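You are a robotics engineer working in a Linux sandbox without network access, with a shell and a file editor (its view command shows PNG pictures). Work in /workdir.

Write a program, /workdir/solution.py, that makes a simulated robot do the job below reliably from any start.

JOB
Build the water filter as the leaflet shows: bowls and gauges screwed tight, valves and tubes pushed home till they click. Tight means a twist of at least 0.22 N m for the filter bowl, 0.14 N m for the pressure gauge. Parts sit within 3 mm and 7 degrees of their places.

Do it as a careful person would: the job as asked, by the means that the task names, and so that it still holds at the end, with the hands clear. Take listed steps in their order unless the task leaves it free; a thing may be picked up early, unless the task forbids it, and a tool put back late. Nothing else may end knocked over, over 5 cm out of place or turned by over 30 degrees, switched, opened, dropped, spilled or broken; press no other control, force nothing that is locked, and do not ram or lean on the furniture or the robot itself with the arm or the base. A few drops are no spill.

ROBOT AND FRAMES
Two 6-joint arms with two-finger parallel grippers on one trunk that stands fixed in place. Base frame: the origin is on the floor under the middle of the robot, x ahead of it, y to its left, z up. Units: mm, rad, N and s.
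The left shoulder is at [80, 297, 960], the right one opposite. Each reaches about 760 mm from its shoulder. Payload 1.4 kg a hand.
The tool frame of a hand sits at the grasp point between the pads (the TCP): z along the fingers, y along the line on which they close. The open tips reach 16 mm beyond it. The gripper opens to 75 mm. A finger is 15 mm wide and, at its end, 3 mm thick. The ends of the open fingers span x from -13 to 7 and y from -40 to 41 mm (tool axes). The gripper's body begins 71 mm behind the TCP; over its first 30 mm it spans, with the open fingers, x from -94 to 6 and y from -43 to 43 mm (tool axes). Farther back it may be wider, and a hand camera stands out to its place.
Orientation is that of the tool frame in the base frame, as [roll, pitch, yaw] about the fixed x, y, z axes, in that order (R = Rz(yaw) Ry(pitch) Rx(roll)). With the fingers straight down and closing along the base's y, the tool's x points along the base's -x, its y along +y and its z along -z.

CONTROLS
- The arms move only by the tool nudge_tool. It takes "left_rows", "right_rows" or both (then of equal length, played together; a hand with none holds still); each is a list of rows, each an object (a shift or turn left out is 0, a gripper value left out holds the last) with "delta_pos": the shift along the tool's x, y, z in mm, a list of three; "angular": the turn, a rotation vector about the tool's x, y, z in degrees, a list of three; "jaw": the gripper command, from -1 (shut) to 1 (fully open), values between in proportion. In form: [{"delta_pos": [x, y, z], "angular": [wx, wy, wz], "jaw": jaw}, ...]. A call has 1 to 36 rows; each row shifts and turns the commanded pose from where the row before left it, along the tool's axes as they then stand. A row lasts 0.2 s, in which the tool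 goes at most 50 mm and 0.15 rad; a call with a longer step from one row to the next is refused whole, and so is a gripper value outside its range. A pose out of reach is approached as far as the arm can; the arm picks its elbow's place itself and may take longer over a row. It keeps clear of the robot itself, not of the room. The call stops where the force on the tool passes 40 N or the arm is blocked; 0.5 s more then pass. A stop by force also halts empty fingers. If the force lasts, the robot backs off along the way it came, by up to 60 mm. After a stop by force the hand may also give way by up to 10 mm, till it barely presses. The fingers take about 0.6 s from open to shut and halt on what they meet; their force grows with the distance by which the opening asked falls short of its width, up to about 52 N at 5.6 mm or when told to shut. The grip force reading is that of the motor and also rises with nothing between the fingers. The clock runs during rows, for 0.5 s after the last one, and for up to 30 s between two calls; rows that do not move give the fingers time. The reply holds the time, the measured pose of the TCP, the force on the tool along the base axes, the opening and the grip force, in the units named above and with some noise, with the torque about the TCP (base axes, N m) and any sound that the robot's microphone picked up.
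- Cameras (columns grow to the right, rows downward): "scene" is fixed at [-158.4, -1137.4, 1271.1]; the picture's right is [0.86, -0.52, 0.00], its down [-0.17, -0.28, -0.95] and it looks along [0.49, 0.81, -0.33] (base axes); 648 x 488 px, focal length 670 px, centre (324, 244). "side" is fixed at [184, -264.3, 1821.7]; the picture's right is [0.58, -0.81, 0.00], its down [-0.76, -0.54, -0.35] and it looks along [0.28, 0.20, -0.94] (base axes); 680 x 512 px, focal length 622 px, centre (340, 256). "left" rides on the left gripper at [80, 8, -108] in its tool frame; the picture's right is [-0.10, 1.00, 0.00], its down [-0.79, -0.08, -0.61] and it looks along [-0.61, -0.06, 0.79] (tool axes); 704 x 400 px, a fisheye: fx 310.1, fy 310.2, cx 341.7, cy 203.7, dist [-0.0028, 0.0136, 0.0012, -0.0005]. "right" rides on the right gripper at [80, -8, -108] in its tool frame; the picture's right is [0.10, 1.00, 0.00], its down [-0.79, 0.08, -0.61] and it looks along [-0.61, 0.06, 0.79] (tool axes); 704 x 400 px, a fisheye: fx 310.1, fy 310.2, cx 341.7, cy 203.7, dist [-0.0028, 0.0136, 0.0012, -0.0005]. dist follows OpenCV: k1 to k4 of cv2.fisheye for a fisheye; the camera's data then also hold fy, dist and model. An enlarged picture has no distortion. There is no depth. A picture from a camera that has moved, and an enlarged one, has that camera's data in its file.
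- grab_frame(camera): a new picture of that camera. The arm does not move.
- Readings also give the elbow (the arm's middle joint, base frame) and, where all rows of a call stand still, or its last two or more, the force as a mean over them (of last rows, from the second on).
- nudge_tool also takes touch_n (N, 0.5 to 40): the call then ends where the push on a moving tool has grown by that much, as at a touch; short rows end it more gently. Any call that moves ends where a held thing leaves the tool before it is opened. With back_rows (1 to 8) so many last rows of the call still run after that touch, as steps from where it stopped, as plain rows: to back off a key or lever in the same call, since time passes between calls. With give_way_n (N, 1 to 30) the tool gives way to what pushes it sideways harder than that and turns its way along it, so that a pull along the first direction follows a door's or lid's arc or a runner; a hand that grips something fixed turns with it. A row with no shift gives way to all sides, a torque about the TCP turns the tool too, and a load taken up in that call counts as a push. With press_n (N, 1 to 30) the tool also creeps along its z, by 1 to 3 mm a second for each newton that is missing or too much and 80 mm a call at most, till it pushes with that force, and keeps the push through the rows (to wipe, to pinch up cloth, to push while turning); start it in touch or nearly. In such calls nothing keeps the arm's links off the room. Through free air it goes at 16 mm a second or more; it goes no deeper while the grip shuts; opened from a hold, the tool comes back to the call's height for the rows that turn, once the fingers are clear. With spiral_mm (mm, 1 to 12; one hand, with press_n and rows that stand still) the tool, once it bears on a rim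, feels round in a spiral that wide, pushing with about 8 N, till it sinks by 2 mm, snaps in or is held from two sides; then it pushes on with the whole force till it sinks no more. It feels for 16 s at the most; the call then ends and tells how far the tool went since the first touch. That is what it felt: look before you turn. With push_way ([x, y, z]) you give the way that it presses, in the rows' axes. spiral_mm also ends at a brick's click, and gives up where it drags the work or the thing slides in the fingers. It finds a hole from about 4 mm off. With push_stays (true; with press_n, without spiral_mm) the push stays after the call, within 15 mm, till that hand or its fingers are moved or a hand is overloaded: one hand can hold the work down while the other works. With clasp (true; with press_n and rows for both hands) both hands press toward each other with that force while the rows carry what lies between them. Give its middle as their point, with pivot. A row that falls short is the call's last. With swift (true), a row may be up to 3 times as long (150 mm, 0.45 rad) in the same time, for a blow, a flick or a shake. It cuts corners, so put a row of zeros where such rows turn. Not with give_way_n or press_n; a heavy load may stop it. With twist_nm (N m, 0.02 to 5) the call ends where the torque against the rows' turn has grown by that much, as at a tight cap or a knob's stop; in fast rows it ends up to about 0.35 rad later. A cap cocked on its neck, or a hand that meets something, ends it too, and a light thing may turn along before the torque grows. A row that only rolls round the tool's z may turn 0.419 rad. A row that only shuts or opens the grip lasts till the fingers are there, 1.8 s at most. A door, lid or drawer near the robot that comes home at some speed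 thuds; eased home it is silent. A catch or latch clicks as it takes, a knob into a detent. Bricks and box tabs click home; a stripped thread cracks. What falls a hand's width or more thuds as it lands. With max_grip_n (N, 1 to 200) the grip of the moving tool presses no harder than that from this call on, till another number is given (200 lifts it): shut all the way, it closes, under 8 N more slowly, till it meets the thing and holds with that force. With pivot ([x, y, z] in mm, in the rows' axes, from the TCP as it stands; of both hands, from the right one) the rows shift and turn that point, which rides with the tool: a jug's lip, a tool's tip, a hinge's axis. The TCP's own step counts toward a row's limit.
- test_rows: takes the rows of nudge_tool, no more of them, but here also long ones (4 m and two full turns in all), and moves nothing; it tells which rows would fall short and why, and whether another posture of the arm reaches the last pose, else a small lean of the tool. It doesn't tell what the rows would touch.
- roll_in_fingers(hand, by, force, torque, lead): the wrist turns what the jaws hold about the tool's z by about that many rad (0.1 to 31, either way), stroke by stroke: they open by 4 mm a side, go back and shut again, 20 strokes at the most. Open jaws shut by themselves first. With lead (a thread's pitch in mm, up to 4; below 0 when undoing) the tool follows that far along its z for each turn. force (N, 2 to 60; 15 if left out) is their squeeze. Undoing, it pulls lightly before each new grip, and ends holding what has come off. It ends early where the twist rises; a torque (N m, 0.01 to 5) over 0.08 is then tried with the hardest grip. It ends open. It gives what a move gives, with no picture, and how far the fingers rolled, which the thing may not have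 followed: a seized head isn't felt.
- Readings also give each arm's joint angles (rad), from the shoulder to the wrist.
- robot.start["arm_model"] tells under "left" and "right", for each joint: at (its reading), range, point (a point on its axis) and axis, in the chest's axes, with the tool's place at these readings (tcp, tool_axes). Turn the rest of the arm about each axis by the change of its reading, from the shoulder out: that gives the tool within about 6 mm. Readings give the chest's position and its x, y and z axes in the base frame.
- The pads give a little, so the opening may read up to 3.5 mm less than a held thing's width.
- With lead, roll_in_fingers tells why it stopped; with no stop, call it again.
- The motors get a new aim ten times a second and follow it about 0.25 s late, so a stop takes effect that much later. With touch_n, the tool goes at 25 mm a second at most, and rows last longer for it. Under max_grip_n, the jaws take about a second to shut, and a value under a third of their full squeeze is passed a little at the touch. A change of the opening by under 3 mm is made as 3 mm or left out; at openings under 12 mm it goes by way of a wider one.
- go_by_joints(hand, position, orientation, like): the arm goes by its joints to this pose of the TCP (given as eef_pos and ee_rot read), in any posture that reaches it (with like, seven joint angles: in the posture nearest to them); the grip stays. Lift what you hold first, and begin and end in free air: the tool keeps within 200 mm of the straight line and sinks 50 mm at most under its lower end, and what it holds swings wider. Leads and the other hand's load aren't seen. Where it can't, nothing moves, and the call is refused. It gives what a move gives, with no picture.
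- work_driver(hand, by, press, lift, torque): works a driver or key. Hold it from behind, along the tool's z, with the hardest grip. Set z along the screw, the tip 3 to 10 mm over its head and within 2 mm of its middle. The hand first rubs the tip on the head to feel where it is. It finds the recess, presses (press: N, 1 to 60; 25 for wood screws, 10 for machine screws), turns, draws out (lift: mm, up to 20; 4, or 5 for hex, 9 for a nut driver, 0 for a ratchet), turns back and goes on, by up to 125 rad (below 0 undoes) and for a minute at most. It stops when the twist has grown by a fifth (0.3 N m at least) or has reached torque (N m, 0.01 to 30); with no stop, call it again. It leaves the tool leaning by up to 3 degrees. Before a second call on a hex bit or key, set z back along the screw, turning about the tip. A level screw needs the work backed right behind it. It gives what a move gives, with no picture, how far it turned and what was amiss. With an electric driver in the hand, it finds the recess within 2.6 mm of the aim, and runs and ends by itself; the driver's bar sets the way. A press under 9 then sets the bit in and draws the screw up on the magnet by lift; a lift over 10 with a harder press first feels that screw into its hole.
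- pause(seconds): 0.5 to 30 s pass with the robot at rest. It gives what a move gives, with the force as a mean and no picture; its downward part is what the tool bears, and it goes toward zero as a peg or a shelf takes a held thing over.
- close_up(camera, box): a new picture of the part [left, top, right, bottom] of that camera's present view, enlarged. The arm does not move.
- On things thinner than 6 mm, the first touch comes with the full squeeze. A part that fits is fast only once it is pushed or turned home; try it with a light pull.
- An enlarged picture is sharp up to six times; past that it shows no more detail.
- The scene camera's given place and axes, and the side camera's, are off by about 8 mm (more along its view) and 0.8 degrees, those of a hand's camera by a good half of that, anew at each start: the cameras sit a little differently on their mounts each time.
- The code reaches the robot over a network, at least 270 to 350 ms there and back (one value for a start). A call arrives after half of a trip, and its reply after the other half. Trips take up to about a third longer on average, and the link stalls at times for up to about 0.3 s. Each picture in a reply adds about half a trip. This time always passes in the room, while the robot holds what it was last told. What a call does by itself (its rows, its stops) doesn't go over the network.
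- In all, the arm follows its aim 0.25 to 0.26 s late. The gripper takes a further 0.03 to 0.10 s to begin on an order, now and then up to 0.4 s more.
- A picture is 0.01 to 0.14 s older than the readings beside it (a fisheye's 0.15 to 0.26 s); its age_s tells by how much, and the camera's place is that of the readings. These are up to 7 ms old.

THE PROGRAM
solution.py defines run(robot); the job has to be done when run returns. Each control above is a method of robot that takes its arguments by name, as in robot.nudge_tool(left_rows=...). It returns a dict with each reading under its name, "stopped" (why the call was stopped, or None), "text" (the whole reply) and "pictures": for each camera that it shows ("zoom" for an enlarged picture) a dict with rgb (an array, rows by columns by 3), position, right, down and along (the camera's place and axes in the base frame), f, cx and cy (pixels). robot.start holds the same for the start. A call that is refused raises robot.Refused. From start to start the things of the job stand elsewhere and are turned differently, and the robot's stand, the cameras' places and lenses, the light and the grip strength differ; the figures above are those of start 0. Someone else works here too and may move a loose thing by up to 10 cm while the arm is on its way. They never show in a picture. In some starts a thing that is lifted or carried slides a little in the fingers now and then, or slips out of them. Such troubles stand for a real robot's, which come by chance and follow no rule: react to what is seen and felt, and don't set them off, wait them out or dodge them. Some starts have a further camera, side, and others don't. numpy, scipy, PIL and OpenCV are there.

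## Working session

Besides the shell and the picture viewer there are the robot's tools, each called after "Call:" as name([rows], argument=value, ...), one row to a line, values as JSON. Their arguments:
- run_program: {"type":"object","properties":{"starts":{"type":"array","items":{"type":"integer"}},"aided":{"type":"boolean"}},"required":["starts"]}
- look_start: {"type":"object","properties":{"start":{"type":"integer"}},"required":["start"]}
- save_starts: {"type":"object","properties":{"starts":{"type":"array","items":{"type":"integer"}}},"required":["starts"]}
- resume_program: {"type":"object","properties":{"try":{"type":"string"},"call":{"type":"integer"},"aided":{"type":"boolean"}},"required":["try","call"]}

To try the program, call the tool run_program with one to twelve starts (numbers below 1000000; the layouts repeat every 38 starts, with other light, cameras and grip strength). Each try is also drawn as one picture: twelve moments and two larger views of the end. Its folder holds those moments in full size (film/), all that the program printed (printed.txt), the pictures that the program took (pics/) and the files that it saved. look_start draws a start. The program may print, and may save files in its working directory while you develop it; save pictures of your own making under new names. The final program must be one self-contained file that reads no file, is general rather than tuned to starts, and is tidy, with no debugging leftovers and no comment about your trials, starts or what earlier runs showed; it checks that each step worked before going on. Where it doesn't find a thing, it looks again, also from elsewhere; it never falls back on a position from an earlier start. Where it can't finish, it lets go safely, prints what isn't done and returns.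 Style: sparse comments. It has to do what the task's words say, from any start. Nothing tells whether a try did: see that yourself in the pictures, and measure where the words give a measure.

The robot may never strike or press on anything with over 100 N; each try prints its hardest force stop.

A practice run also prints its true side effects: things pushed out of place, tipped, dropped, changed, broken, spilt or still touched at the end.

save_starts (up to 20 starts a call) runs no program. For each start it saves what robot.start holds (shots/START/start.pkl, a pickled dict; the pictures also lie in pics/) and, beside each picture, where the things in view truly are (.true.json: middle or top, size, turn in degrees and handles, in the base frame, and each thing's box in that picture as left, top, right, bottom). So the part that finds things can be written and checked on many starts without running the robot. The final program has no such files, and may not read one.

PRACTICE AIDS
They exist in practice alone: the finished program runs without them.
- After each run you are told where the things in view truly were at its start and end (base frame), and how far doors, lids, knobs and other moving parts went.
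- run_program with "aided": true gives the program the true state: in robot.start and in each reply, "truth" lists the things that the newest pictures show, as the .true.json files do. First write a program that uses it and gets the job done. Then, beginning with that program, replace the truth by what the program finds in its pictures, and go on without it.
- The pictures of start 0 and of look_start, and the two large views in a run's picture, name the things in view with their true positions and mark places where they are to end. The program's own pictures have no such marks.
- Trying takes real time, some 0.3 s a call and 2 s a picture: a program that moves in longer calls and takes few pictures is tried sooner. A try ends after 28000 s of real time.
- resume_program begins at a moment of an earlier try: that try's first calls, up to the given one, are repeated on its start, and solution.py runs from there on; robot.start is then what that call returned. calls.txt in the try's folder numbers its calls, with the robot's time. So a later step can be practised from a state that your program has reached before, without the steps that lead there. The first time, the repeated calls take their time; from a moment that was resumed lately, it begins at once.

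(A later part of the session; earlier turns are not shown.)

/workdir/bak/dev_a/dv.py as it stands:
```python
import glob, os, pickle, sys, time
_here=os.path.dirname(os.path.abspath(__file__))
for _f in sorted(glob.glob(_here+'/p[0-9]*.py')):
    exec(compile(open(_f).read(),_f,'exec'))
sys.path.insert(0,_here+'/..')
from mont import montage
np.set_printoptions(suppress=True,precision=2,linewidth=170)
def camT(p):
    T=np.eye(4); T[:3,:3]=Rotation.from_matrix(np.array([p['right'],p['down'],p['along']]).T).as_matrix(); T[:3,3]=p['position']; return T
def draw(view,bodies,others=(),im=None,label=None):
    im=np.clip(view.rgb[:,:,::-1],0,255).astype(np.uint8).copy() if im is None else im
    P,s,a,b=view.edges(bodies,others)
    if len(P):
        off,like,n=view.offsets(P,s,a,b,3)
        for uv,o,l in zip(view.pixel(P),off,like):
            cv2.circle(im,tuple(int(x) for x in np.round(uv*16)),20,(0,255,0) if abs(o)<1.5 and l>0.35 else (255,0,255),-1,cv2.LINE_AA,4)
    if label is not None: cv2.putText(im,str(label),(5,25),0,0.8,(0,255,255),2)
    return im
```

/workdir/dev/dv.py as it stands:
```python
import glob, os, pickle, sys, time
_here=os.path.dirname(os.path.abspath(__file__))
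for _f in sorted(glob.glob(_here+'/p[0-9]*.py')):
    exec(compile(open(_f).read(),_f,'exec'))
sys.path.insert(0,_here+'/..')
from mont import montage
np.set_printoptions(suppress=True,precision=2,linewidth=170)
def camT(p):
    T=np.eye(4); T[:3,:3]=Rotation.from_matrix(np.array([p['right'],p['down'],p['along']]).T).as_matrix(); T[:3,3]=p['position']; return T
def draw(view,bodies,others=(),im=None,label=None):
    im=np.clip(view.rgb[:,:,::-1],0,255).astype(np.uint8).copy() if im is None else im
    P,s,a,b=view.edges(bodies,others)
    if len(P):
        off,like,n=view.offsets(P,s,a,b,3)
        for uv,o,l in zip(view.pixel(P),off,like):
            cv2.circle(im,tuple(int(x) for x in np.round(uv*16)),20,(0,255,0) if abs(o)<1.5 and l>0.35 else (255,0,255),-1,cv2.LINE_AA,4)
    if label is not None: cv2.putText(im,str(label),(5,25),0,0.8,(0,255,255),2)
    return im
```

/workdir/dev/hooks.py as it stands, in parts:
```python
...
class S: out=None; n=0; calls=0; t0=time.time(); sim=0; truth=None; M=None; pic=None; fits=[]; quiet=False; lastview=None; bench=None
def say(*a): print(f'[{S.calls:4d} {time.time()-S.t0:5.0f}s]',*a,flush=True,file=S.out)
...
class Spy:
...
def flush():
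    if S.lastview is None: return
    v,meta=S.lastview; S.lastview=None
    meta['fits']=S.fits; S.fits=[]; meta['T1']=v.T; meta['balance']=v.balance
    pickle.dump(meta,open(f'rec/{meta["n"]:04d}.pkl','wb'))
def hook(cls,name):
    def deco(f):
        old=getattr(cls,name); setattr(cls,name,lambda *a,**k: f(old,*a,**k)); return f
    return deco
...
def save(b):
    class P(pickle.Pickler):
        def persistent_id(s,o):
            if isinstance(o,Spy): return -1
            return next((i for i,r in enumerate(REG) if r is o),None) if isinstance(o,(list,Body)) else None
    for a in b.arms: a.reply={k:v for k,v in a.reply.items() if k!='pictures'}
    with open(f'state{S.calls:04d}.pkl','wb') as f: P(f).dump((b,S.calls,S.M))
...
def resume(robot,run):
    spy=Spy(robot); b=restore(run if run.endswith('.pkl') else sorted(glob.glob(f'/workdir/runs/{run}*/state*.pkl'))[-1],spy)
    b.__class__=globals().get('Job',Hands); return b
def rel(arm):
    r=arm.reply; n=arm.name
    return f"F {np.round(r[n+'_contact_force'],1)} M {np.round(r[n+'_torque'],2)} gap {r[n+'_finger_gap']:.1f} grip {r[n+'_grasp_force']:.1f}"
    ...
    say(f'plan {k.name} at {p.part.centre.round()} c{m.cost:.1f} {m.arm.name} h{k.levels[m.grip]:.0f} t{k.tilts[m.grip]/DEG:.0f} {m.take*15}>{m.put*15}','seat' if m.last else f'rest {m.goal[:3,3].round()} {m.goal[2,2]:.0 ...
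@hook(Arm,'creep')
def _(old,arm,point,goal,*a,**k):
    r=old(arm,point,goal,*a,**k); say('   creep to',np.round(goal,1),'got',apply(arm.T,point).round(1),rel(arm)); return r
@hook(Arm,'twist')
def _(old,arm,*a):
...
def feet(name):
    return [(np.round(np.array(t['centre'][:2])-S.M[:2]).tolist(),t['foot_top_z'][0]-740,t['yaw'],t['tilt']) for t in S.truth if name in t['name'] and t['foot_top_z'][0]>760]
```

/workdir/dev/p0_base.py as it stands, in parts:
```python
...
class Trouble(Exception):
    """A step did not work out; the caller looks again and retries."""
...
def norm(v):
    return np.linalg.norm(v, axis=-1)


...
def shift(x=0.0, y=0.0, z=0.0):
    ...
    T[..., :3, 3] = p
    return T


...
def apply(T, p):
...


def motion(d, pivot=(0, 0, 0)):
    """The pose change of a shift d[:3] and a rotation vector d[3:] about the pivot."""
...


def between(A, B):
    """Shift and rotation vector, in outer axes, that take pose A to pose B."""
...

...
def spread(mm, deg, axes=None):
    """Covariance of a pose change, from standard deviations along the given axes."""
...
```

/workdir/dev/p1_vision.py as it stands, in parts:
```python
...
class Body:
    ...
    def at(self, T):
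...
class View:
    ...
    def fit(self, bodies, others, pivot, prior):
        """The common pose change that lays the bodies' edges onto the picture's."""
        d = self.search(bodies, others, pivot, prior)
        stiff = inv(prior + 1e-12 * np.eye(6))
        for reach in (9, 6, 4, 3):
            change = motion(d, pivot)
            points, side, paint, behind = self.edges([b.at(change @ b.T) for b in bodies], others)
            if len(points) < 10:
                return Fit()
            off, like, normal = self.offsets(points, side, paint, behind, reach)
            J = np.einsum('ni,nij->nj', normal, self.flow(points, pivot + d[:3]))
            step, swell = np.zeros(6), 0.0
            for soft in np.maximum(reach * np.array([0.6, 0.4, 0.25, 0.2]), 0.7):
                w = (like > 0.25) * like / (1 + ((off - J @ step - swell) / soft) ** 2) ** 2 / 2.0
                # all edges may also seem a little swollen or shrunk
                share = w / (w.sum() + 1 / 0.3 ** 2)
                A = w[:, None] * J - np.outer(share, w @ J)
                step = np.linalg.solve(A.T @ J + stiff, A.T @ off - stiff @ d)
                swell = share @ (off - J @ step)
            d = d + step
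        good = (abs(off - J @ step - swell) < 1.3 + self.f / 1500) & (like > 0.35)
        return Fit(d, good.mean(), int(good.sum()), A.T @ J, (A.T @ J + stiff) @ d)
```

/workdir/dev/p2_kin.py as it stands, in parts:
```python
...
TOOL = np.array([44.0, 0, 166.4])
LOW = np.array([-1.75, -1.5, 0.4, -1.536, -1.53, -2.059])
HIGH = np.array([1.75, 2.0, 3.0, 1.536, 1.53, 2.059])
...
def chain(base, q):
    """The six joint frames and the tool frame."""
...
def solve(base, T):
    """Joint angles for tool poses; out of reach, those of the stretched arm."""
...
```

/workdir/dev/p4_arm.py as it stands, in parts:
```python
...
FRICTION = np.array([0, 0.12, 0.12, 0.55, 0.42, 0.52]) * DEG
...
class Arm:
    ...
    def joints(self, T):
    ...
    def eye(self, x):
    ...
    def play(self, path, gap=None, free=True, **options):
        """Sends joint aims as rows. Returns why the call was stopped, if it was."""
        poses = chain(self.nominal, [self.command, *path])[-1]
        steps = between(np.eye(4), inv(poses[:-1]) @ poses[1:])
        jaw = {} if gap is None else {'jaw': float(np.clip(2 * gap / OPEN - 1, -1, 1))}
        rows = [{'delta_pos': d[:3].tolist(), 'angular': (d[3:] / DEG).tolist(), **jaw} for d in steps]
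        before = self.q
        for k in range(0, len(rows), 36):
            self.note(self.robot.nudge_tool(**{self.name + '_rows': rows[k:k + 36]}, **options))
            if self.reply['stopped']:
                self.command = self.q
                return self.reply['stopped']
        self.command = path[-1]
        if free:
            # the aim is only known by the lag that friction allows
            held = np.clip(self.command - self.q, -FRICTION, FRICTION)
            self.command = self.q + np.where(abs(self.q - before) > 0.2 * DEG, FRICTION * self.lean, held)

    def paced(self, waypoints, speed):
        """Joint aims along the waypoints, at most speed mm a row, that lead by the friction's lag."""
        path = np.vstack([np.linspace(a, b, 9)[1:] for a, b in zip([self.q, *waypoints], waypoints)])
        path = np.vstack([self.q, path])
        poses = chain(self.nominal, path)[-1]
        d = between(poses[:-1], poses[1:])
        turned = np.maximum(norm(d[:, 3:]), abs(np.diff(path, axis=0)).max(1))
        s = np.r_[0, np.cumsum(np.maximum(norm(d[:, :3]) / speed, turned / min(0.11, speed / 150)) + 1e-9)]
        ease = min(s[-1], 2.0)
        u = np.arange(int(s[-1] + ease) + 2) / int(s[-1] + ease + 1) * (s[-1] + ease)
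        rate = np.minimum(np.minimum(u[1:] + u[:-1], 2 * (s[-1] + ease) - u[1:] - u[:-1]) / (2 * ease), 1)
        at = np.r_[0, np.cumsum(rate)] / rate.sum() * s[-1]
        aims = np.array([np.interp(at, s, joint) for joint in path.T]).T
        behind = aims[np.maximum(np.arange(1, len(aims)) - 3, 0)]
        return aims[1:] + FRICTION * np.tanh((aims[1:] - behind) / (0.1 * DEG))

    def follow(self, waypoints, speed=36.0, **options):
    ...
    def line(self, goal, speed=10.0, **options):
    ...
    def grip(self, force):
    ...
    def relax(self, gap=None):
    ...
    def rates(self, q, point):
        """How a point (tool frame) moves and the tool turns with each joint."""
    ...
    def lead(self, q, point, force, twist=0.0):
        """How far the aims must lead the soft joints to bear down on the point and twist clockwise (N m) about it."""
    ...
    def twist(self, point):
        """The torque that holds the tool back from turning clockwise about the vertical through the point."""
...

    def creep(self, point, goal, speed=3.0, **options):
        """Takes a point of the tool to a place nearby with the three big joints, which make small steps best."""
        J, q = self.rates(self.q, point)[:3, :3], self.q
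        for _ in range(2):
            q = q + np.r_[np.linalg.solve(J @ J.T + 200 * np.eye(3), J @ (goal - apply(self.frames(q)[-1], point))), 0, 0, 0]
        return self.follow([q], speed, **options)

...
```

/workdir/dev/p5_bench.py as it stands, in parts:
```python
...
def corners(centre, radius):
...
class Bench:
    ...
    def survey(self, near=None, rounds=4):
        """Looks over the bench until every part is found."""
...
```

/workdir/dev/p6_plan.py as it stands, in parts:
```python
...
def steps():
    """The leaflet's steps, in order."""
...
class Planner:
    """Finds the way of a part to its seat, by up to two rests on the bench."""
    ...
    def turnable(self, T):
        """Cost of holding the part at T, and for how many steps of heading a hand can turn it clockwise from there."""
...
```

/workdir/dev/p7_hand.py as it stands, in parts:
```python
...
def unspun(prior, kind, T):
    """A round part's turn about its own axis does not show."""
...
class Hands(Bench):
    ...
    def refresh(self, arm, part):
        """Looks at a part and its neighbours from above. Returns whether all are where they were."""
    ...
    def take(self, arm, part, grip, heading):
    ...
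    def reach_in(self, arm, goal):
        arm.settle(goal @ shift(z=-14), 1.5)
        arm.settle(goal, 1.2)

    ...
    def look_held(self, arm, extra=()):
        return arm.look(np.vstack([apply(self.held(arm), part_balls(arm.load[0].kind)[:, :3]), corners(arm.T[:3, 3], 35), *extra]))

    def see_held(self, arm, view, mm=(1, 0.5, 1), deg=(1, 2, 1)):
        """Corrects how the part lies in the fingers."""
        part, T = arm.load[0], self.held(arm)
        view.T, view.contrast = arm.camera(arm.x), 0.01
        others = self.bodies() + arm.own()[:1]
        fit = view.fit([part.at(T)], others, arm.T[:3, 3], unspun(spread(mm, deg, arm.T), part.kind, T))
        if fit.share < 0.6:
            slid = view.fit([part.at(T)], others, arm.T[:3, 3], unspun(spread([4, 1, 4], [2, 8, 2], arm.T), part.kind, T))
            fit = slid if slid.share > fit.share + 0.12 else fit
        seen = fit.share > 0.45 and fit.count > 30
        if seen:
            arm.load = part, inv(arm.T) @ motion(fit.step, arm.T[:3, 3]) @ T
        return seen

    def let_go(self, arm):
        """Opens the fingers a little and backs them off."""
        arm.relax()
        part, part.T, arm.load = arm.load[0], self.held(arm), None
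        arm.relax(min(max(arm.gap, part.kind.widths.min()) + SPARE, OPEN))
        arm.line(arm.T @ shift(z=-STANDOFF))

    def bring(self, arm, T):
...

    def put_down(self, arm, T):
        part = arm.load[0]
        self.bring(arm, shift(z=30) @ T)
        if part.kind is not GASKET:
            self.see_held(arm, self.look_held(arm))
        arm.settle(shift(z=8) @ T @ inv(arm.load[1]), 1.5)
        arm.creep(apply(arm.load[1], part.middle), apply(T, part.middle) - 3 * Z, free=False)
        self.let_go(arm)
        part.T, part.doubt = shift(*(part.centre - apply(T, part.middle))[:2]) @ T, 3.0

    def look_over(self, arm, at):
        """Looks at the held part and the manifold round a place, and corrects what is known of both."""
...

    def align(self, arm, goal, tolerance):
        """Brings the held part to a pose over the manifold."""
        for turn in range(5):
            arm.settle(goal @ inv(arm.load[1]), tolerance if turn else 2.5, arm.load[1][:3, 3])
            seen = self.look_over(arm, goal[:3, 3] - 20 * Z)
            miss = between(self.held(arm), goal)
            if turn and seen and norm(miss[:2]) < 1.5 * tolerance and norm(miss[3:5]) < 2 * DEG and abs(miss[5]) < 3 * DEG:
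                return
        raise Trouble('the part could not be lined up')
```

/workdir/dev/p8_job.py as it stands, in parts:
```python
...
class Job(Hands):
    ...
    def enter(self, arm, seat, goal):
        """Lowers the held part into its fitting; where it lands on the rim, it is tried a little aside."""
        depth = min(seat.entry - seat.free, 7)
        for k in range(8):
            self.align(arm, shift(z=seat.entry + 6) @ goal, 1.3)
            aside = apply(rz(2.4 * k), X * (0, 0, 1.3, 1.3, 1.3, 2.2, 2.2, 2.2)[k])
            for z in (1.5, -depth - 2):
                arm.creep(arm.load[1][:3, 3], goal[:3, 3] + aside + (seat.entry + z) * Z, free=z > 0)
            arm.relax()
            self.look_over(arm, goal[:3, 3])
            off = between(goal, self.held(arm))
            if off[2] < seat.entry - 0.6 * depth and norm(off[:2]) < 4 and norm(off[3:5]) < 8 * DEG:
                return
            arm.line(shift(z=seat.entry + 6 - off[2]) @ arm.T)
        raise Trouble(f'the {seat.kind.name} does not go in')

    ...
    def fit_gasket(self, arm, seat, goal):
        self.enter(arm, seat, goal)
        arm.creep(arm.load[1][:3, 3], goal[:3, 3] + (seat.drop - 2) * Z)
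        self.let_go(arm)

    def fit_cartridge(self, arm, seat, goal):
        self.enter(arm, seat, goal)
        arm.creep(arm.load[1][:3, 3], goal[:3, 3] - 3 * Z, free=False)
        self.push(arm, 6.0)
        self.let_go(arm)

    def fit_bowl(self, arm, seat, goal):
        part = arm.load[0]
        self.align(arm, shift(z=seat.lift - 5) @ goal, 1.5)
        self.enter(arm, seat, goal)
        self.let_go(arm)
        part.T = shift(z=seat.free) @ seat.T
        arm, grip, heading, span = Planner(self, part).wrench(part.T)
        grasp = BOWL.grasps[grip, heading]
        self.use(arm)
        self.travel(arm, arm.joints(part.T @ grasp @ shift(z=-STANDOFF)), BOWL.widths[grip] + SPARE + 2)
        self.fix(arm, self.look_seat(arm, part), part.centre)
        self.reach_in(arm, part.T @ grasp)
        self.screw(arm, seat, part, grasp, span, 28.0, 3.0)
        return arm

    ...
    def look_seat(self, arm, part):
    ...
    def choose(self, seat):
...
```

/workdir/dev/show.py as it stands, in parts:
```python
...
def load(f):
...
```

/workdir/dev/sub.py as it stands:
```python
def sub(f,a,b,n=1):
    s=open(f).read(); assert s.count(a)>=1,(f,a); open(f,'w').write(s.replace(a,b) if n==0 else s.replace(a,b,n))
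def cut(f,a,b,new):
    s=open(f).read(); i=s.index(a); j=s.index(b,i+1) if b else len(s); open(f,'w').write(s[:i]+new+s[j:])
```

```bash
cd /workdir/dev; cat > sv3.py <<'EOF'
from dv import *
rec=pickle.load(open(glob.glob(f'/workdir/runs/{sys.argv[1]}*/servo.pkl')[0],'rb'))
last=None; B=np.eye(4)
for r in rec[int(sys.argv[2]):int(sys.argv[3])]:
    c=r['path'][-1]; T=chain(B,r['q']+1e-4*np.eye(7,6,-1))[-1]; J=between(T[0],T[1:])/1e-4
    tau=-(J[:,:3]@r['F']/1000+J[:,3:]@r['M'])
    if last is not None: print(r['tag'][0],'dc',((c-last['path'][-1])/DEG).round(2)[1:4],'dq',((r['q']-last['q'])/DEG).round(2)[1:4],'lag',((c-r['q'])/DEG).round(2),'tau',tau.round(2))
    last=r
EOF
python3 sv3.py 033_start41 0 34
```

```text
m dc [ 26.3  -30.91 -14.5 ] dq [ 26.04 -30.99 -13.78] lag [ 0.04  0.25  0.08 -0.72  0.49  0.39] tau [-0.31 -0.43 -1.24 -1.2  -0.07  0.16]
w dc [0. 0. 0.] dq [-0.05  0.27 -0.32] lag [ 0.01  0.3  -0.19 -0.4   0.54  0.33] tau [-0.31  0.79  1.04  0.66 -0.07 -0.  ]
s dc [ 0.08 -0.49  0.  ] dq [ 0.42 -0.95  0.06] lag [-0.03 -0.03  0.27 -0.46  0.67 -0.03] tau [ 0.16 -1.67 -2.86 -2.28  0.04  0.19]
s dc [0.13 0.11 0.  ] dq [ 0.28 -0.17  0.11] lag [-0.02 -0.18  0.55 -0.57  0.68  0.07] tau [-0.1  -0.25 -0.64 -0.61 -0.    0.08]
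s dc [-0.04  0.11  0.64] dq [-0.24  1.3  -0.17] lag [-0.03  0.01 -0.64  0.23  0.22 -0.01] tau [ 0.01  1.16  2.39  2.    0.07 -0.23]
s dc [-0.21  0.05 -0.84] dq [ 0.22 -1.01  0.1 ] lag [-0.05 -0.42  0.43 -0.7   0.29  0.13] tau [ 0.06  1.03  1.42  0.96  0.05 -0.11]
s dc [ 0.23 -0.36  0.04] dq [-0.17  0.06 -0.3 ] lag [ 0.01 -0.02  0.01 -0.37  0.25 -0.61] tau [-0.43  0.58  1.18  0.97 -0.08 -0.14]
s dc [ 0.15 -0.5   0.22] dq [ 0.17 -0.43  0.09] lag [ 0.06 -0.03 -0.07 -0.23  0.25 -0.34] tau [ 0.09 -1.55 -2.33 -1.76  0.02  0.07]
w dc [0. 0. 0.] dq [ 0.04 -0.1   0.05] lag [ 0.07 -0.07  0.03 -0.28  0.24 -0.34] tau [-0.08 -0.89 -1.78 -1.51  0.01  0.08]
s dc [ 0.12  0.29 -1.24] dq [ 0.07 -0.23 -0.43] lag [ 0.08 -0.02  0.55 -1.09 -0.44  0.41] tau [ 0.21 -1.18 -1.94 -1.55  0.04  0.14]
s dc [-0.16  0.55  0.23] dq [-0.17  0.95 -0.63] lag [ 0.03 -0.01  0.15 -0.23 -0.3   0.32] tau [-0.13 -1.03 -2.16 -1.86 -0.07  0.22]
s dc [-0.06 -0.18  0.71] dq [ 0.17 -0.62  0.55] lag [ 0.04 -0.24  0.6  -0.07 -0.13  0.02] tau [ 0.41  0.55  0.79  0.58  0.12 -0.07]
s dc [ 0.12  0.65 -1.1 ] dq [-0.17  1.44 -0.65] lag [ 0.07  0.05 -0.19 -0.52 -0.66  0.52] tau [-0.51 -0.62 -0.65 -0.4  -0.24  0.11]
s dc [-0.32  0.2  -0.05] dq [-0.14  0.29 -0.32] lag [ 0.16 -0.12 -0.28 -0.26 -0.54 -0.14] tau [ 0.01  1.07  2.68  2.39 -0.04 -0.24]
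s dc [-0.26 -0.09  1.04] dq [-0.4   0.15  0.37] lag [ 0.02  0.02 -0.52  0.42  0.12 -0.6 ] tau [-0.21 -0.85 -0.8  -0.36 -0.08 -0.03]
w dc [0. 0. 0.] dq [-0.06  0.08 -0.02] lag [ 0.01  0.08 -0.59  0.43  0.14 -0.54] tau [ 0.18 -1.12 -1.01 -0.42  0.02  0.  ]
s dc [-0.66  0.07  0.07] dq [-0.52 -0.01  0.03] lag [ 0.05 -0.07 -0.51  0.47  0.52 -0.09] tau [ 0.12 -0.5   0.4   0.8   0.05 -0.07]
s dc [ 0.18 -0.15  0.05] dq [-0.01 -0.12  0.01] lag [-0.02  0.12 -0.54  0.52  0.54  0.34] tau [-0.18 -0.12  0.18  0.31 -0.02  0.03]
s dc [-0.09 -0.06  0.7 ] dq [-0.13  0.02  0.57] lag [-0.02  0.16 -0.62  0.66  0.06  0.  ] tau [-0.3  -0.32  0.41  0.72 -0.11 -0.02]
s dc [0.16 0.95 0.2 ] dq [0.   0.86 0.14] lag [ 0.02  0.31 -0.53  0.72  0.41 -0.57] tau [-0.14  0.35  1.11  1.09  0.02 -0.12]
s dc [-0.12 -0.35  0.24] dq [ 0.17 -0.77  0.91] lag [-0.06  0.03 -0.1   0.06  0.67 -0.16] tau [ 0.01  0.56  1.33  1.18  0.09 -0.17]
s dc [ 0.6  -0.46 -0.19] dq [ 0.04  0.19 -0.05] lag [-0.08  0.59 -0.75 -0.08  0.59  0.34] tau [-0.28 -0.68 -1.85 -1.71 -0.09  0.19]
w dc [0. 0. 0.] dq [ 0.02 -0.03  0.01] lag [-0.1   0.57 -0.72 -0.1   0.6   0.36] tau [ 0.03 -0.62 -1.69 -1.55  0.03  0.16]
s dc [ 0.13  0.02 -1.21] dq [ 0.39 -0.39 -0.63] lag [-0.18  0.32 -0.3  -0.68  0.83  0.68] tau [ 0.27 -1.4  -2.61 -2.15  0.06  0.25]
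s dc [ 0.16 -0.21  0.34] dq [-0.12  0.29 -0.25] lag [-0.04  0.6  -0.8  -0.09  0.42  0.52] tau [-0.1   0.32  0.7   0.56  0.02  0.01]
s dc [-0.12  0.06 -0.5 ] dq [ 0.1  -0.31 -0.31] lag [-0.07  0.39 -0.43 -0.29  0.57  0.49] tau [-0.44  0.8   0.96  0.57 -0.1   0.02]
s dc [-0.62  1.11  0.13] dq [-0.27  1.15 -0.05] lag [-0.04  0.04 -0.46 -0.11  0.38  0.45] tau [ 0.01 -0.97 -0.47  0.05 -0.01  0.03]
s dc [ 0.16 -0.27 -0.1 ] dq [ 0.17 -0.8   0.05] lag [ 0.08  0.04  0.07 -0.26 -0.    0.47] tau [-0.25 -1.22 -2.46 -2.04 -0.13  0.28]
s dc [ 0.53 -0.33 -0.32] dq [ 0.4  -0.47 -0.04] lag [ 0.12  0.17  0.2  -0.55  0.09  0.26] tau [0.05 1.   0.56 0.   0.05 0.04]
w dc [0. 0. 0.] dq [ 0.22 -0.14 -0.03] lag [ 0.01 -0.05  0.34 -0.52  0.15  0.35] tau [ 0.03 -1.49 -2.7  -2.19 -0.03  0.25]
s dc [ 0.84 -0.72 -1.27] dq [ 1.02 -1.1  -0.73] lag [ 0.13 -0.23  0.72 -1.06 -0.38  0.19] tau [ 0.68 -1.02 -2.35 -2.11  0.16  0.17]
s dc [-0.19 -0.4   0.44] dq [-0.17 -0.03 -0.11] lag [ 0.09 -0.25  0.35 -0.51 -0.17  0.02] tau [ 0.22 -0.86 -1.44 -1.14  0.05  0.08]
s dc [-0.15 -0.27  0.35] dq [-0.34  0.45 -0.06] lag [ 0.07 -0.06 -0.37 -0.1  -0.3   0.39] tau [-0.34  1.01  2.5   2.26 -0.14 -0.16]
```

```bash
cd /workdir; cat > solution.py <<'EOF'
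import sys
sys.path.insert(0,'/workdir/dev')
from hooks import *
def run(robot):
    spy=Spy(robot); rec=[]; name='left'
    arm=Arm(spy,name); s=arm.side
    def go(path,tag):
        arm.play(path,free=False); r=arm.reply
        rec.append(dict(hand=name,tag=tag,path=np.array(path),q=arm.q,F=r[name+'_contact_force'],M=r[name+'_torque'],J=r[name+'_joint angles'],t=r['time']))
    go([arm.q]*2,'start')
    q0=np.array([-0.3,0.7,1.0,1.1,0.05,0.5])
    go([*np.linspace(arm.command,q0,25)[1:],q0],'move'); go([arm.command]*3,'wait')
    for j,step in ((2,0.2),(1,0.1),(3,0.4)):
        for sign in (1,-1,1):
            for k in range(7): go([arm.command+np.eye(6)[j]*sign*step*DEG]*2,f'{j}')
    for sign in (-1,1,-1):
        for k in range(8): go([solve(np.eye(4),shift(z=sign)@chain(np.eye(4),arm.command)[-1])]*2,'z')
    for k in range(4): go([arm.command]*8,'wait')
    pickle.dump(rec,open('servo.pkl','wb'))
EOF
cat > dev/sv4.py <<'EOF'
from dv import *
rec=pickle.load(open(glob.glob(f'/workdir/runs/{sys.argv[1]}*/servo.pkl')[0],'rb'))
B=np.eye(4); j0=np.delete(rec[2]['J'],2); c0=rec[2]['path'][-1]; H=rz(-c0[0]); T0=chain(B,rec[2]['q'])[-1]; C0=chain(B,c0)[-1]
for r in rec[2:]:
    c=r['path'][-1]; j=np.delete(r['J'],2)
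    print(r['tag'][0],'c',((c-c0)/DEG).round(1)[1:4],'j',((j-j0)/DEG).round(2)[1:4],'C',between(H@C0,H@chain(B,c)[-1])[[0,2]].round(1),'T',between(H@T0,H@chain(B,r['q'])[-1])[[0,2]].round(1),'F',apply(H,r['F'])[[0,2]].round(0),round(apply(H,r['M'])[1],2))
EOF
```

```text
(no output)
```

Call:
run_program(starts=[41])

```text
start 41: the program ran to its end; ended at 122 s after 94 calls; force stops 0; side effects: none; picture: runs/034_start41/film.png
truly, at the start (base frame, mm): bowl gasket middle [365.0, 73.0, 755.0], turned -90.0 degrees; sediment cartridge middle [477.0, 387.0, 782.0], turned -14.0 degrees; bowl gasket middle [365.0, -15.0, 755.0], turned -90.0 degrees; carbon cartridge middle [409.0, 202.0, 782.0], turned -73.0 degrees; bowl gasket middle [365.0, -103.0, 755.0], turned -90.0 degrees; polishing cartridge middle [301.0, 312.0, 782.0], turned 3.0 degrees; filter bowl middle [361.0, -469.0, 767.0], turned 143.0 degrees; filter bowl middle [324.0, -341.0, 767.0], turned -166.0 degrees; filter bowl middle [539.0, -248.0, 767.0], turned 163.0 degrees; pressure gauge middle [551.0, 189.0, 757.0], turned -168.0 degrees; inlet valve middle [327.0, 213.0, 751.0], turned -163.0 degrees; inlet tube middle [442.0, -380.0, 781.0], turned -90.0 degrees; pressure gauge middle [356.0, 412.0, 757.0], turned 0.0 degrees; outlet valve middle [370.0, -205.0, 751.0], turned -128.0 degrees; outlet tube middle [498.0, -380.0, 781.0], turned -90.0 degrees
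truly, at the end (base frame, mm): bowl gasket middle [365.0, 73.0, 755.0], turned -90.0 degrees; sediment cartridge middle [477.0, 387.0, 782.0], turned -14.0 degrees; bowl gasket middle [365.0, -15.0, 755.0], turned -90.0 degrees; carbon cartridge middle [409.0, 202.0, 782.0], turned -73.0 degrees; bowl gasket middle [365.0, -103.0, 755.0], turned -90.0 degrees; polishing cartridge middle [301.0, 312.0, 782.0], turned 3.0 degrees; filter bowl middle [361.0, -469.0, 767.0], turned 143.0 degrees; filter bowl middle [324.0, -341.0, 767.0], turned -166.0 degrees; filter bowl middle [539.0, -248.0, 767.0], turned 163.0 degrees; pressure gauge middle [551.0, 189.0, 757.0], turned -168.0 degrees; inlet valve middle [327.0, 213.0, 751.0], turned -163.0 degrees; inlet tube middle [442.0, -380.0, 781.0], turned -90.0 degrees; pressure gauge middle [356.0, 412.0, 757.0], turned 0.0 degrees; outlet valve middle [370.0, -205.0, 751.0], turned -128.0 degrees; outlet tube middle [498.0, -380.0, 781.0], turned -90.0 degrees; leaflet middle [704.0, -15.0, 873.0], turned -90.0 degrees
```

```bash
cd /workdir/dev; python3 sv4.py 034_start41 | sed 's/  */ /g'
```

```text
w c [0. 0. 0.] j [0. 0. 0.] C [0. 0.] T [0. 0.] F [3. 2.] 0.07
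2 c [0. 0.2 0. ] j [ 0. 0.52 -0.4 ] C [-0.7 -1. ] T [-0.3 -2. ] F [4. 1.] 0.08
2 c [0. 0.4 0. ] j [ 0.17 0.11 -0.29] C [-1.5 -2.1] T [ 0.9 -1.5] F [-9. -3.] -0.01
2 c [0. 0.6 0. ] j [ 0.46 -0.4 -0.29] C [-2.2 -3.1] T [ 2.2 -1.9] F [-9. -3.] -0.07
2 c [0. 0.8 0. ] j [ 0.46 0. -0.29] C [-3. -4.1] T [ 1.2 -3. ] F [3. 2.] -0.04
2 c [0. 1. 0.] j [ 0.4 0.8 -0.29] C [-3.7 -5.1] T [-1.8 -6.8] F [-1. -1.] 0.01
2 c [0. 1.2 0. ] j [ 0.4 1.38 -0.29] C [-4.5 -6.1] T [-3.8 -9.1] F [7. 2.] 0.11
2 c [0. 1.4 0. ] j [ 0.4 0.97 -0.4 ] C [-5.3 -7.1] T [-2. -7.7] F [3. 0.] -0.01
2 c [0. 1.2 0. ] j [ 0.4 0.97 -0.4 ] C [-4.5 -6.1] T [-1.9 -7.3] F [6. 1.] -0.01
2 c [0. 1. 0.] j [ 0.46 0.17 -0.4 ] C [-3.7 -5.1] T [ 0.4 -4.7] F [-9. -3.] -0.07
2 c [0. 0.8 0. ] j [ 0.4 0.69 -0.4 ] C [-3. -4.1] T [-1.1 -5.7] F [6. 1.] 0.05
2 c [0. 0.6 0. ] j [ 0.4 0.57 -0.4 ] C [-2.2 -3.1] T [-1. -5.7] F [-3. -3.] 0.01
2 c [0. 0.4 0. ] j [ 0.46 0. -0.29] C [-1.5 -2.1] T [ 1.2 -3.2] F [-7. -2.] -0.03
2 c [0. 0.2 0. ] j [ 0.57 -0.69 -0.29] C [-0.7 -1. ] T [ 3.6 -0.5] F [-9. -3.] -0.06
2 c [0. 0. 0.] j [ 0.46 -0.29 -0.29] C [0. 0.] T [ 2.1 -1.7] F [8. 2.] 0.02
2 c [0. 0.2 0. ] j [ 0.46 -0.29 -0.17] C [-0.7 -1. ] T [ 2.2 -1.8] F [-4. -1.] -0.0
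2 c [0. 0.4 0. ] j [ 0.4 0.52 -0.29] C [-1.5 -2.1] T [-0.7 -5. ] F [9. 2.] 0.04
2 c [0. 0.6 0. ] j [ 0.17 0.97 -0.4 ] C [-2.2 -3.1] T [-2.3 -6. ] F [ 3. -0.] 0.03
2 c [0. 0.8 0. ] j [ 0.17 0.97 -0.4 ] C [-3. -4.1] T [-2.3 -6.2] F [2. 0.] 0.04
2 c [0. 1. 0.] j [ 0.29 0.69 -0.29] C [-3.7 -5.1] T [-1.6 -5.6] F [-8. -3.] -0.03
2 c [0. 1.2 0. ] j [ 0.17 1.09 -0.4 ] C [-4.5 -6.1] T [-2.7 -6.6] F [4. 1.] 0.03
2 c [0. 1.4 0. ] j [ 0.4 0.97 -0.29] C [-5.3 -7.1] T [-2.3 -7.5] F [-8. -3.] 0.02
1 c [0.1 1.4 0. ] j [ 0.46 0.69 -0.29] C [-5.3 -8. ] T [-1.2 -7.2] F [-4. 0.] -0.02
1 c [0.2 1.4 0. ] j [ 0.46 0.92 -0.29] C [-5.3 -8.8] T [-2. -8.2] F [1. 2.] 0.03
1 c [0.3 1.4 0. ] j [ 0.46 0.92 -0.29] C [-5.4 -9.6] T [-2. -8.3] F [1. 2.] -0.01
1 c [0.4 1.4 0. ] j [ 0.46 1.38 -0.4 ] C [ -5.4 -10.4] T [ -4.1 -10.8] F [-7. -3.] 0.02
1 c [0.5 1.4 0. ] j [ 0.57 1.38 -0.29] C [ -5.4 -11.2] T [ -3.9 -10.6] F [-7. -2.] 0.0
1 c [0.6 1.4 0. ] j [ 0.8 1.2 -0.29] C [ -5.5 -12. ] T [ -3.2 -11.4] F [-10. -2.] 0.05
1 c [0.7 1.4 0. ] j [ 0.97 1.09 -0.29] C [ -5.5 -12.8] T [ -3.2 -13. ] F [-8. -2.] 0.03
1 c [0.6 1.4 0. ] j [ 1.2 0.69 -0.29] C [ -5.5 -12. ] T [ -1.6 -12.1] F [-10. -3.] -0.02
1 c [0.5 1.4 0. ] j [ 1.09 0.69 -0.29] C [ -5.4 -11.2] T [ -1.7 -11.7] F [-0. 1.] 0.0
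1 c [0.4 1.4 0. ] j [ 1.09 0.57 -0.17] C [ -5.4 -10.4] T [ -1.8 -11.3] F [-5. -3.] -0.03
1 c [0.3 1.4 0. ] j [ 0.97 0.69 -0.17] C [-5.4 -9.6] T [ -2.3 -11.3] F [8. 1.] -0.01
1 c [0.2 1.4 0. ] j [ 0.97 0.8 -0.17] C [-5.3 -8.8] T [ -2.2 -11.4] F [9. 2.] -0.02
1 c [0.1 1.4 0. ] j [ 0.97 0.8 -0.17] C [-5.3 -8. ] T [ -2.3 -11.4] F [9. 2.] -0.02
1 c [0. 1.4 0. ] j [ 0.97 0.69 -0.17] C [-5.3 -7.1] T [ -2.2 -11.1] F [ 1. -2.] -0.05
1 c [0.1 1.4 0. ] j [ 0.97 0.69 -0.17] C [-5.3 -8. ] T [ -2.2 -11.1] F [5. 0.] -0.05
1 c [0.2 1.4 0. ] j [ 0.86 0.92 -0.17] C [-5.3 -8.8] T [ -2.7 -11.5] F [8. 2.] 0.0
1 c [0.3 1.4 0. ] j [ 0.86 0.92 -0.17] C [-5.4 -9.6] T [ -2.8 -11.5] F [8. 2.] 0.03
1 c [0.4 1.4 0. ] j [ 0.86 0.92 -0.17] C [ -5.4 -10.4] T [ -3. -11.8] F [7. 2.] 0.02
1 c [0.5 1.4 0. ] j [ 0.86 1.49 -0.29] C [ -5.4 -11.2] T [ -4.5 -14.1] F [8. 2.] 0.06
1 c [0.6 1.4 0. ] j [ 0.86 1.66 -0.4 ] C [ -5.5 -12. ] T [ -4.8 -14.8] F [7. 1.] 0.09
1 c [0.7 1.4 0. ] j [ 1.2 0.69 -0.4 ] C [ -5.5 -12.8] T [ -1.3 -12.3] F [1. 1.] -0.05
3 c [0.7 1.4 0.4] j [ 0.97 1.49 -0.4 ] C [ -7.2 -13. ] T [ -4.3 -15.5] F [6. 1.] 0.02
3 c [0.7 1.4 0.8] j [1.09 1.32 0. ] C [ -8.9 -13.2] T [ -5.1 -14.9] F [-2. -1.] -0.07
3 c [0.7 1.4 1.2] j [0.97 1.6 0. ] C [-10.6 -13.5] T [ -6.3 -15.9] F [8. 1.] -0.04
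3 c [0.7 1.4 1.6] j [0.86 2.18 0.11] C [-12.3 -13.7] T [ -8.9 -17.4] F [ 3. -1.] -0.03
3 c [0.7 1.4 2. ] j [0.86 2.01 0.52] C [-14. -13.9] T [ -9.6 -16.8] F [6. 1.] -0.08
3 c [0.7 1.4 2.4] j [0.97 1.32 1.49] C [-15.7 -14. ] T [-11.6 -15. ] F [0. 1.] -0.04
3 c [0.7 1.4 2.8] j [0.97 1.6 1.83] C [-17.4 -14.2] T [-13.8 -16.2] F [-5. -2.] -0.06
3 c [0.7 1.4 2.4] j [0.97 1.2 1.83] C [-15.7 -14. ] T [-12.9 -15.1] F [-9. -2.] -0.02
3 c [0.7 1.4 2. ] j [1.49 0.17 1.89] C [-14. -13.9] T [ -9.1 -13.6] F [-9. -2.] -0.05
3 c [0.7 1.4 1.6] j [1.38 0.57 1.89] C [-12.3 -13.7] T [-10.4 -14.6] F [-1. -0.] 0.07
3 c [0.7 1.4 1.2] j [1.38 0.57 1.72] C [-10.6 -13.5] T [ -9.7 -14.8] F [-3. 1.] 0.09
3 c [0.7 1.4 0.8] j [1.38 0.97 1.03] C [ -8.9 -13.2] T [ -8.2 -16.1] F [ 0. -0.] 0.03
3 c [0.7 1.4 0.4] j [1.38 0.69 0.8 ] C [ -7.2 -13. ] T [ -6.2 -14.5] F [3. 1.] 0.08
3 c [0.7 1.4 0. ] j [1.26 0.97 0.11] C [ -5.5 -12.8] T [ -4.4 -15.4] F [6. 2.] 0.06
3 c [0.7 1.4 0.4] j [1.38 1.09 0. ] C [ -7.2 -13. ] T [ -4.6 -16.2] F [-3. -2.] 0.02
3 c [0.7 1.4 0.8] j [1.26 1.32 0. ] C [ -8.9 -13.2] T [ -5.2 -16.7] F [4. 0.] -0.05
3 c [0.7 1.4 1.2] j [1.38 0.8 0.63] C [-10.6 -13.5] T [ -6.1 -14.9] F [-6. -2.] -0.06
3 c [0.7 1.4 1.6] j [1.26 1.09 0.63] C [-12.3 -13.7] T [ -7.3 -16.3] F [ 3. -1.] -0.03
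3 c [0.7 1.4 2. ] j [1.26 1.09 0.92] C [-14. -13.9] T [ -8.2 -16.1] F [8. 1.] -0.06
3 c [0.7 1.4 2.4] j [1.38 0.69 1.83] C [-15.7 -14. ] T [-10.4 -15.1] F [-1. -0.] -0.07
3 c [0.7 1.4 2.8] j [1.38 0.8 2.23] C [-17.4 -14.2] T [-12.7 -16. ] F [-6. -3.] -0.05
z c [0.7 1.7 2.6] j [1.38 0.8 2.29] C [-17.4 -15.2] T [-13.2 -15.9] F [1. 0.] -0.05
z c [0.7 1.9 2.3] j [1.26 0.97 2.23] C [-17.4 -16.2] T [-13.8 -16.4] F [4. 2.] -0.01
z c [0.6 2.2 2.1] j [1.26 1.32 2.23] C [-17.4 -17.2] T [-15.1 -17.9] F [4. 1.] -0.0
z c [0.6 2.4 1.8] j [1.38 1.38 2.23] C [-17.4 -18.2] T [-15.3 -18.9] F [-2. 1.] 0.04
z c [0.6 2.7 1.6] j [1.26 2.18 1.89] C [-17.4 -19.2] T [-16.9 -21.7] F [6. 2.] 0.07
z c [0.6 3. 1.4] j [1.26 2.18 1.72] C [-17.4 -20.2] T [-16.4 -22. ] F [5. 1.] 0.05
z c [0.6 3.2 1.1] j [1.26 2.41 1.49] C [-17.4 -21.2] T [-16.3 -22.7] F [4. 3.] 0.04
z c [0.6 3.5 0.9] j [1.2 3.09 1.09] C [-17.4 -22.2] T [-17. -25.5] F [7. 2.] 0.08
z c [0.6 3.2 1.1] j [1.26 2.41 1.09] C [-17.4 -21.2] T [-14.4 -23. ] F [-6. -3.] 0.01
z c [0.6 3. 1.4] j [1.26 2.29 1.09] C [-17.4 -20.2] T [-14.1 -22.5] F [-6. -2.] -0.02
z c [0.6 2.7 1.6] j [1.26 2.29 1.09] C [-17.4 -19.2] T [-13.8 -21.5] F [ 4. -0.] -0.05
z c [0.6 2.4 1.8] j [1.09 2.46 1.09] C [-17.4 -18.2] T [-14.9 -21.8] F [6. 0.] -0.01
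z c [0.6 2.2 2.1] j [1.2 2.18 1.2 ] C [-17.4 -17.2] T [-13.8 -20.4] F [3. 0.] -0.05
z c [0.7 1.9 2.3] j [1.09 2.18 1.43] C [-17.4 -16.2] T [-14.5 -20.2] F [ 5. -1.] -0.05
z c [0.7 1.7 2.6] j [1.09 2.01 1.6 ] C [-17.4 -15.2] T [-14.5 -19.2] F [-1. -2.] -0.06
z c [0.7 1.4 2.8] j [1.2 1.38 2.01] C [-17.4 -14.2] T [-14.1 -17.2] F [-2. -2.] -0.06
z c [0.7 1.7 2.6] j [1.2 1.38 2.01] C [-17.4 -15.2] T [-14.2 -17.3] F [-0. -0.] -0.01
z c [0.7 1.9 2.3] j [1.2 1.49 2.01] C [-17.4 -16.2] T [-14.3 -17.4] F [6. 1.] -0.03
z c [0.6 2.2 2.1] j [1.2 1.49 2.01] C [-17.4 -17.2] T [-14.5 -17.7] F [2. 1.] 0.07
z c [0.6 2.4 1.8] j [1.26 1.66 2.01] C [-17.4 -18.2] T [-15.1 -18.9] F [-7. -2.] 0.05
z c [0.6 2.7 1.6] j [1.26 1.66 1.89] C [-17.4 -19.2] T [-15.1 -19.2] F [-5. -2.] 0.09
z c [0.6 3. 1.4] j [1.26 1.66 1.89] C [-17.4 -20.2] T [-14.9 -19.3] F [-4. 1.] 0.08
z c [0.6 3.2 1.1] j [1.2 2.29 1.49] C [-17.4 -21.2] T [-15.5 -21.7] F [3. 2.] 0.06
z c [0.6 3.5 0.9] j [1.2 2.46 1.2 ] C [-17.4 -22.2] T [-15.5 -22.8] F [1. 1.] 0.05
w c [0.6 3.5 0.9] j [1.2 2.58 1.2 ] C [-17.4 -22.2] T [-15.6 -22.9] F [2. 1.] 0.03
w c [0.6 3.5 0.9] j [1.26 2.58 1.2 ] C [-17.4 -22.2] T [-15.6 -23.1] F [1. 2.] 0.06
w c [0.6 3.5 0.9] j [1.26 2.58 1.2 ] C [-17.4 -22.2] T [-15.7 -23.2] F [1. 1.] 0.06
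w c [0.6 3.5 0.9] j [1.26 2.58 1.2 ] C [-17.4 -22.2] T [-15.7 -23.3] F [0. 1.] 0.06
```

```bash
cd /workdir/dev; python3 - <<'EOF'
from sub import *
sub('p2_kin.py',"LOW = np.array([-1.75, -1.5, 0.4,","LOW = np.array([-1.75, -1.5, 0.6,")
cut('p4_arm.py',"        if free:\n","    def paced","""        if free:
            # the aim is only known by the lag that friction allows, and each move lands a little at random
            held = np.clip(self.command - self.q, -FRICTION, FRICTION)
            off = self.q + np.where(abs(self.q - before) > 0.3 * DEG, FRICTION * self.lean, held) - self.command
            self.command = self.command + off * max(0.5, 1 - 0.4 * DEG / (norm(off) + 1e-9))

""")
cut('p4_arm.py',"    def creep","","""    def creep(self, point, step, rows=1):
        \"\"\"Shifts a point of the tool a little with the three big joints, which make small steps best.\"\"\"
        J = self.rates(self.q, point)[:3, :3]
        change = np.r_[np.linalg.solve(J @ J.T + 200 * np.eye(3), J @ step), 0, 0, 0]
        return self.play([self.command + change * min(k / rows, 1) for k in range(1, rows + 2)], free=False)

    def hover(self, point, goal, tolerance):
        for _ in range(10):
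            d = goal - apply(self.T, point)
            if norm(d * [1, 1, 0.6]) < tolerance:
                break
            if self.creep(point, d * max(0.5, 1 - 1.5 / norm(d))):
                raise Trouble('the hand met something')

    def settle(self, goal, tolerance, point=(0, 0, 0)):
        \"\"\"Corrects until that point of the tool is within the tolerance.\"\"\"
        for _ in range(4):
            d = between(self.T @ shift(*point), goal @ shift(*point))
            if norm(d[:3]) < 4 + tolerance and norm(d[3:]) < (0.6 + 0.4 * tolerance) * DEG:
                break
            if self.line(goal):
                raise Trouble('the hand met something')
        self.hover(point, apply(goal, point), tolerance)


""")
sub('p7_hand.py',"        arm.settle(goal @ shift(z=-14), 1.5)\n        arm.settle(goal, 1.2)","        arm.settle(goal @ shift(z=-14), 2.0)\n        arm.settle(goal, 1.2)")
sub('p7_hand.py',"corners(arm.T[:3, 3], 35), *extra","corners(arm.T[:3, 3], 50), *extra")
sub('p7_hand.py',"""        arm.creep(apply(arm.load[1], part.middle), apply(T, part.middle) - 3 * Z, free=False)
""","""        self.lower(arm, T, -3)
""")
sub('p7_hand.py',"    def put_down","""    def lower(self, arm, goal, height, rows=3):
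        \"\"\"Takes the held part's lower end straight to a height above its goal.\"\"\"
        return arm.creep(arm.load[1][:3, 3], goal[:3, 3] + height * Z - self.held(arm)[:3, 3], rows)

    def put_down""")
cut('p7_hand.py',"    def align","","""    def align(self, arm, goal):
        \"\"\"Brings the held part to a pose over the manifold.\"\"\"
        for turn in range(6):
            arm.settle(goal @ inv(arm.load[1]), 1.5 if turn else 2.5, arm.load[1][:3, 3])
            before = self.held(arm)
            seen = self.look_over(arm, goal[:3, 3] - 20 * Z)
            miss = between(self.held(arm), goal)
            if seen and norm(between(before, self.held(arm))[:3]) < 2 and norm(miss[:2]) < 3 and norm(miss[3:]) < 2 * DEG:
                return
        if not seen or norm(miss[:2]) > 5:
            raise Trouble('the part could not be lined up')


""")
cut('p7_hand.py',"        if fit.share < 0.6:","    def let_go","""        plain = part.kind is not GAUGE
        if fit.share < 0.6:
            slid = view.fit([part.at(T)], others, arm.T[:3, 3], unspun(spread([4, 1, 4], [2, 8, 2], arm.T), part.kind, T))
            if slid.share > fit.share + 0.15:
                fit, plain = slid, True
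        seen = fit.share > 0.42 and fit.count > 30
        if seen and (plain or norm(fit.step[:3]) > 2):
            arm.load = part, inv(arm.T) @ motion(fit.step, arm.T[:3, 3]) @ T
        return seen

""")
sub('p1_vision.py',"< 1.3 + self.f / 1500)","< 1.3 + 0.2 * self.f / norm(points - self.T[:3, 3]))")
cut('p8_job.py',"            self.align(arm, shift(z=seat.entry + 6)","            arm.relax()","""            self.align(arm, shift(z=seat.entry + 7) @ goal)
            aim = shift(*apply(rz(2.4 * k), X * (0, 0, 1.3, 1.3, 1.3, 2.2, 2.2, 2.2)[k])) @ goal
            arm.hover(arm.load[1][:3, 3], aim[:3, 3] + (seat.entry + 2.5) * Z, 0.8)
            self.lower(arm, aim, seat.entry - depth - 2, 1)
""")
sub('p8_job.py',"arm.creep(arm.load[1][:3, 3], goal[:3, 3] + (seat.drop - 2) * Z)","self.lower(arm, goal, seat.drop - 2)")
sub('p8_job.py',"arm.creep(arm.load[1][:3, 3], goal[:3, 3] - 3 * Z, free=False)","self.lower(arm, goal, -3)")
sub('p8_job.py',"shift(z=seat.lift - 5) @ goal, 1.5)","shift(z=seat.lift - 5) @ goal)")
cut('hooks.py',"@hook(Arm,'creep')","@hook(Arm,'twist')","""@hook(Arm,'hover')
def _(old,arm,point,goal,tol):
    n=S.calls; r=old(arm,point,goal,tol); d=apply(arm.T,point)-goal
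    if tol<1 or S.calls-n>4: say(f'   hover {S.calls-n} calls tol {tol} left',d.round(1),f'el {arm.q[2]:.2f}')
    return r
@hook(Hands,'lower')
def _(old,b,arm,goal,h,*a):
    r=old(b,arm,goal,h,*a); say(f'   lower to {h:.1f} got',(b.held(arm)[:3,3]-goal[:3,3]).round(1),rel(arm)); return r
""")
sub('../solution.py',"import sys","import sys")
EOF
cd ..; cat > solution.py <<'EOF'
import sys
sys.path.insert(0,'/workdir/dev')
from hooks import *
def run(robot):
    b=resume(robot,'/workdir/runs/029_start40/state0740.pkl'); S.quiet=True
    try:
        seat=steps()[3][0]
        for _ in range(3):
            part,move=b.choose(seat); arm=move.arm; was=part.centre
            try:
                if b.refresh(arm,part): b.take(arm,part,move.grip,move.take); break
            except Trouble as t: say('T',t); b.survey(was)
        assert move.last
        span=Planner(b,part).turnable(seat.T)[1][b.arms.index(arm),move.grip,move.put]; say('span',span)
        b.bring(arm,shift(z=seat.lift)@move.goal); save(b)
        b.align(arm,shift(z=seat.entry+7)@move.goal)
        arm.hover(arm.load[1][:3,3],seat.T[:3,3]+(seat.entry+2.5)*Z,0.8)
        for z in (4,0,-3):
            b.lower(arm,seat.T,z,1)
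            b.look_over(arm,seat.T[:3,3]); say(feet('gauge'))
        arm.relax(); save(b)
        grasp=GAUGE.grasps[move.grip,move.put]
        T=shift(z=b.held(arm)[2,3]-seat.T[2,3])@seat.T; arm.load=None; part.T=T
        angles, axis = np.linspace(0, span * 15 - 4, span + 1) * DEG, apply(inv(grasp), grasp[2, 3] * Z)
        arm.relax(arm.gap+SPARE+3); b.look_seat(arm,part); say('free',feet('gauge'))
        for k in range(30):
            arm.grip(18)
            aims = arm.paced([arm.joints(part.T @ rz(-a) @ grasp) for a in angles[1:]], 20.0)
            aims = [q + arm.lead(q, axis, 2.5) for q in aims]
            arm.play([*aims, aims[-1]], free=False)
            tw=arm.twist(axis)
            arm.relax(); arm.relax(arm.gap+SPARE+3)
            arm.follow([arm.joints(part.T @ rz(-a) @ grasp) for a in angles[-2::-1]], 30.0)
            arm.settle(part.T@grasp,2.0)
            b.look_seat(arm,part); f=feet('gauge'); say('stroke',k,f)
            if f: part.T=shift(*seat.T[:2,3],f[0][1])
            if tw>0.36: break
        save(b)
    except Trouble as t: say('TROUBLE',t)
    finally: flush()
EOF
```

```text
(no output)
```

Call:
resume_program(try="029_start40", call=740, aided=true)

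```text
start 40: the program ran to its end; ended at 1880 s after 290 calls; force stops 0; side effects: none; picture: runs/035_start40/film.png
truly, at the start (base frame, mm): bowl gasket middle [365.0, 123.0, 755.0], turned -90.0 degrees; sediment cartridge middle [658.0, 301.0, 782.0], turned 30.0 degrees; bowl gasket middle [365.0, 35.0, 755.0], turned -90.0 degrees; carbon cartridge middle [500.0, 386.0, 782.0], turned -176.0 degrees; bowl gasket middle [365.0, -53.0, 755.0], turned -90.0 degrees; polishing cartridge middle [377.0, 223.0, 782.0], turned -150.0 degrees; filter bowl middle [351.0, -217.0, 767.0], turned 61.0 degrees; filter bowl middle [393.0, -431.0, 767.0], turned -105.0 degrees; filter bowl middle [632.0, -299.0, 767.0], turned -82.0 degrees; pressure gauge middle [578.0, 433.0, 757.0], turned 112.0 degrees; inlet valve middle [316.0, 227.0, 751.0], turned -9.0 degrees; inlet tube middle [442.0, -330.0, 781.0], turned -90.0 degrees; pressure gauge middle [550.0, 298.0, 757.0], turned 110.0 degrees; outlet valve middle [328.0, -411.0, 751.0], turned 19.0 degrees; outlet tube middle [498.0, -330.0, 781.0], turned -90.0 degrees
truly, at the end (base frame, mm): bowl gasket middle [523.0, 115.0, 773.0], turned -119.0 degrees; sediment cartridge middle [523.0, 115.0, 832.0], turned 30.0 degrees; bowl gasket middle [523.0, 35.0, 773.0], turned -27.0 degrees; carbon cartridge middle [523.0, 35.0, 832.0], turned 154.0 degrees; bowl gasket middle [523.0, -45.0, 773.0], turned -120.0 degrees; polishing cartridge middle [523.0, -45.0, 832.0], turned 165.0 degrees; filter bowl middle [523.0, 115.0, 840.0], turned 103.0 degrees; filter bowl middle [523.0, -45.0, 840.0], turned 163.0 degrees; filter bowl middle [523.0, 35.0, 840.0], turned 148.0 degrees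; pressure gauge middle [578.0, 433.0, 757.0], turned 112.0 degrees; inlet valve middle [316.0, 227.0, 751.0], turned -9.0 degrees; inlet tube middle [442.0, -330.0, 781.0], turned -90.0 degrees; pressure gauge middle [544.0, 183.0, 787.0], turned 62.0 degrees; outlet valve middle [328.0, -411.0, 751.0], turned 19.0 degrees; outlet tube middle [498.0, -330.0, 781.0], turned -90.0 degrees; leaflet middle [695.0, 18.0, 873.0], turned -92.0 degrees
```

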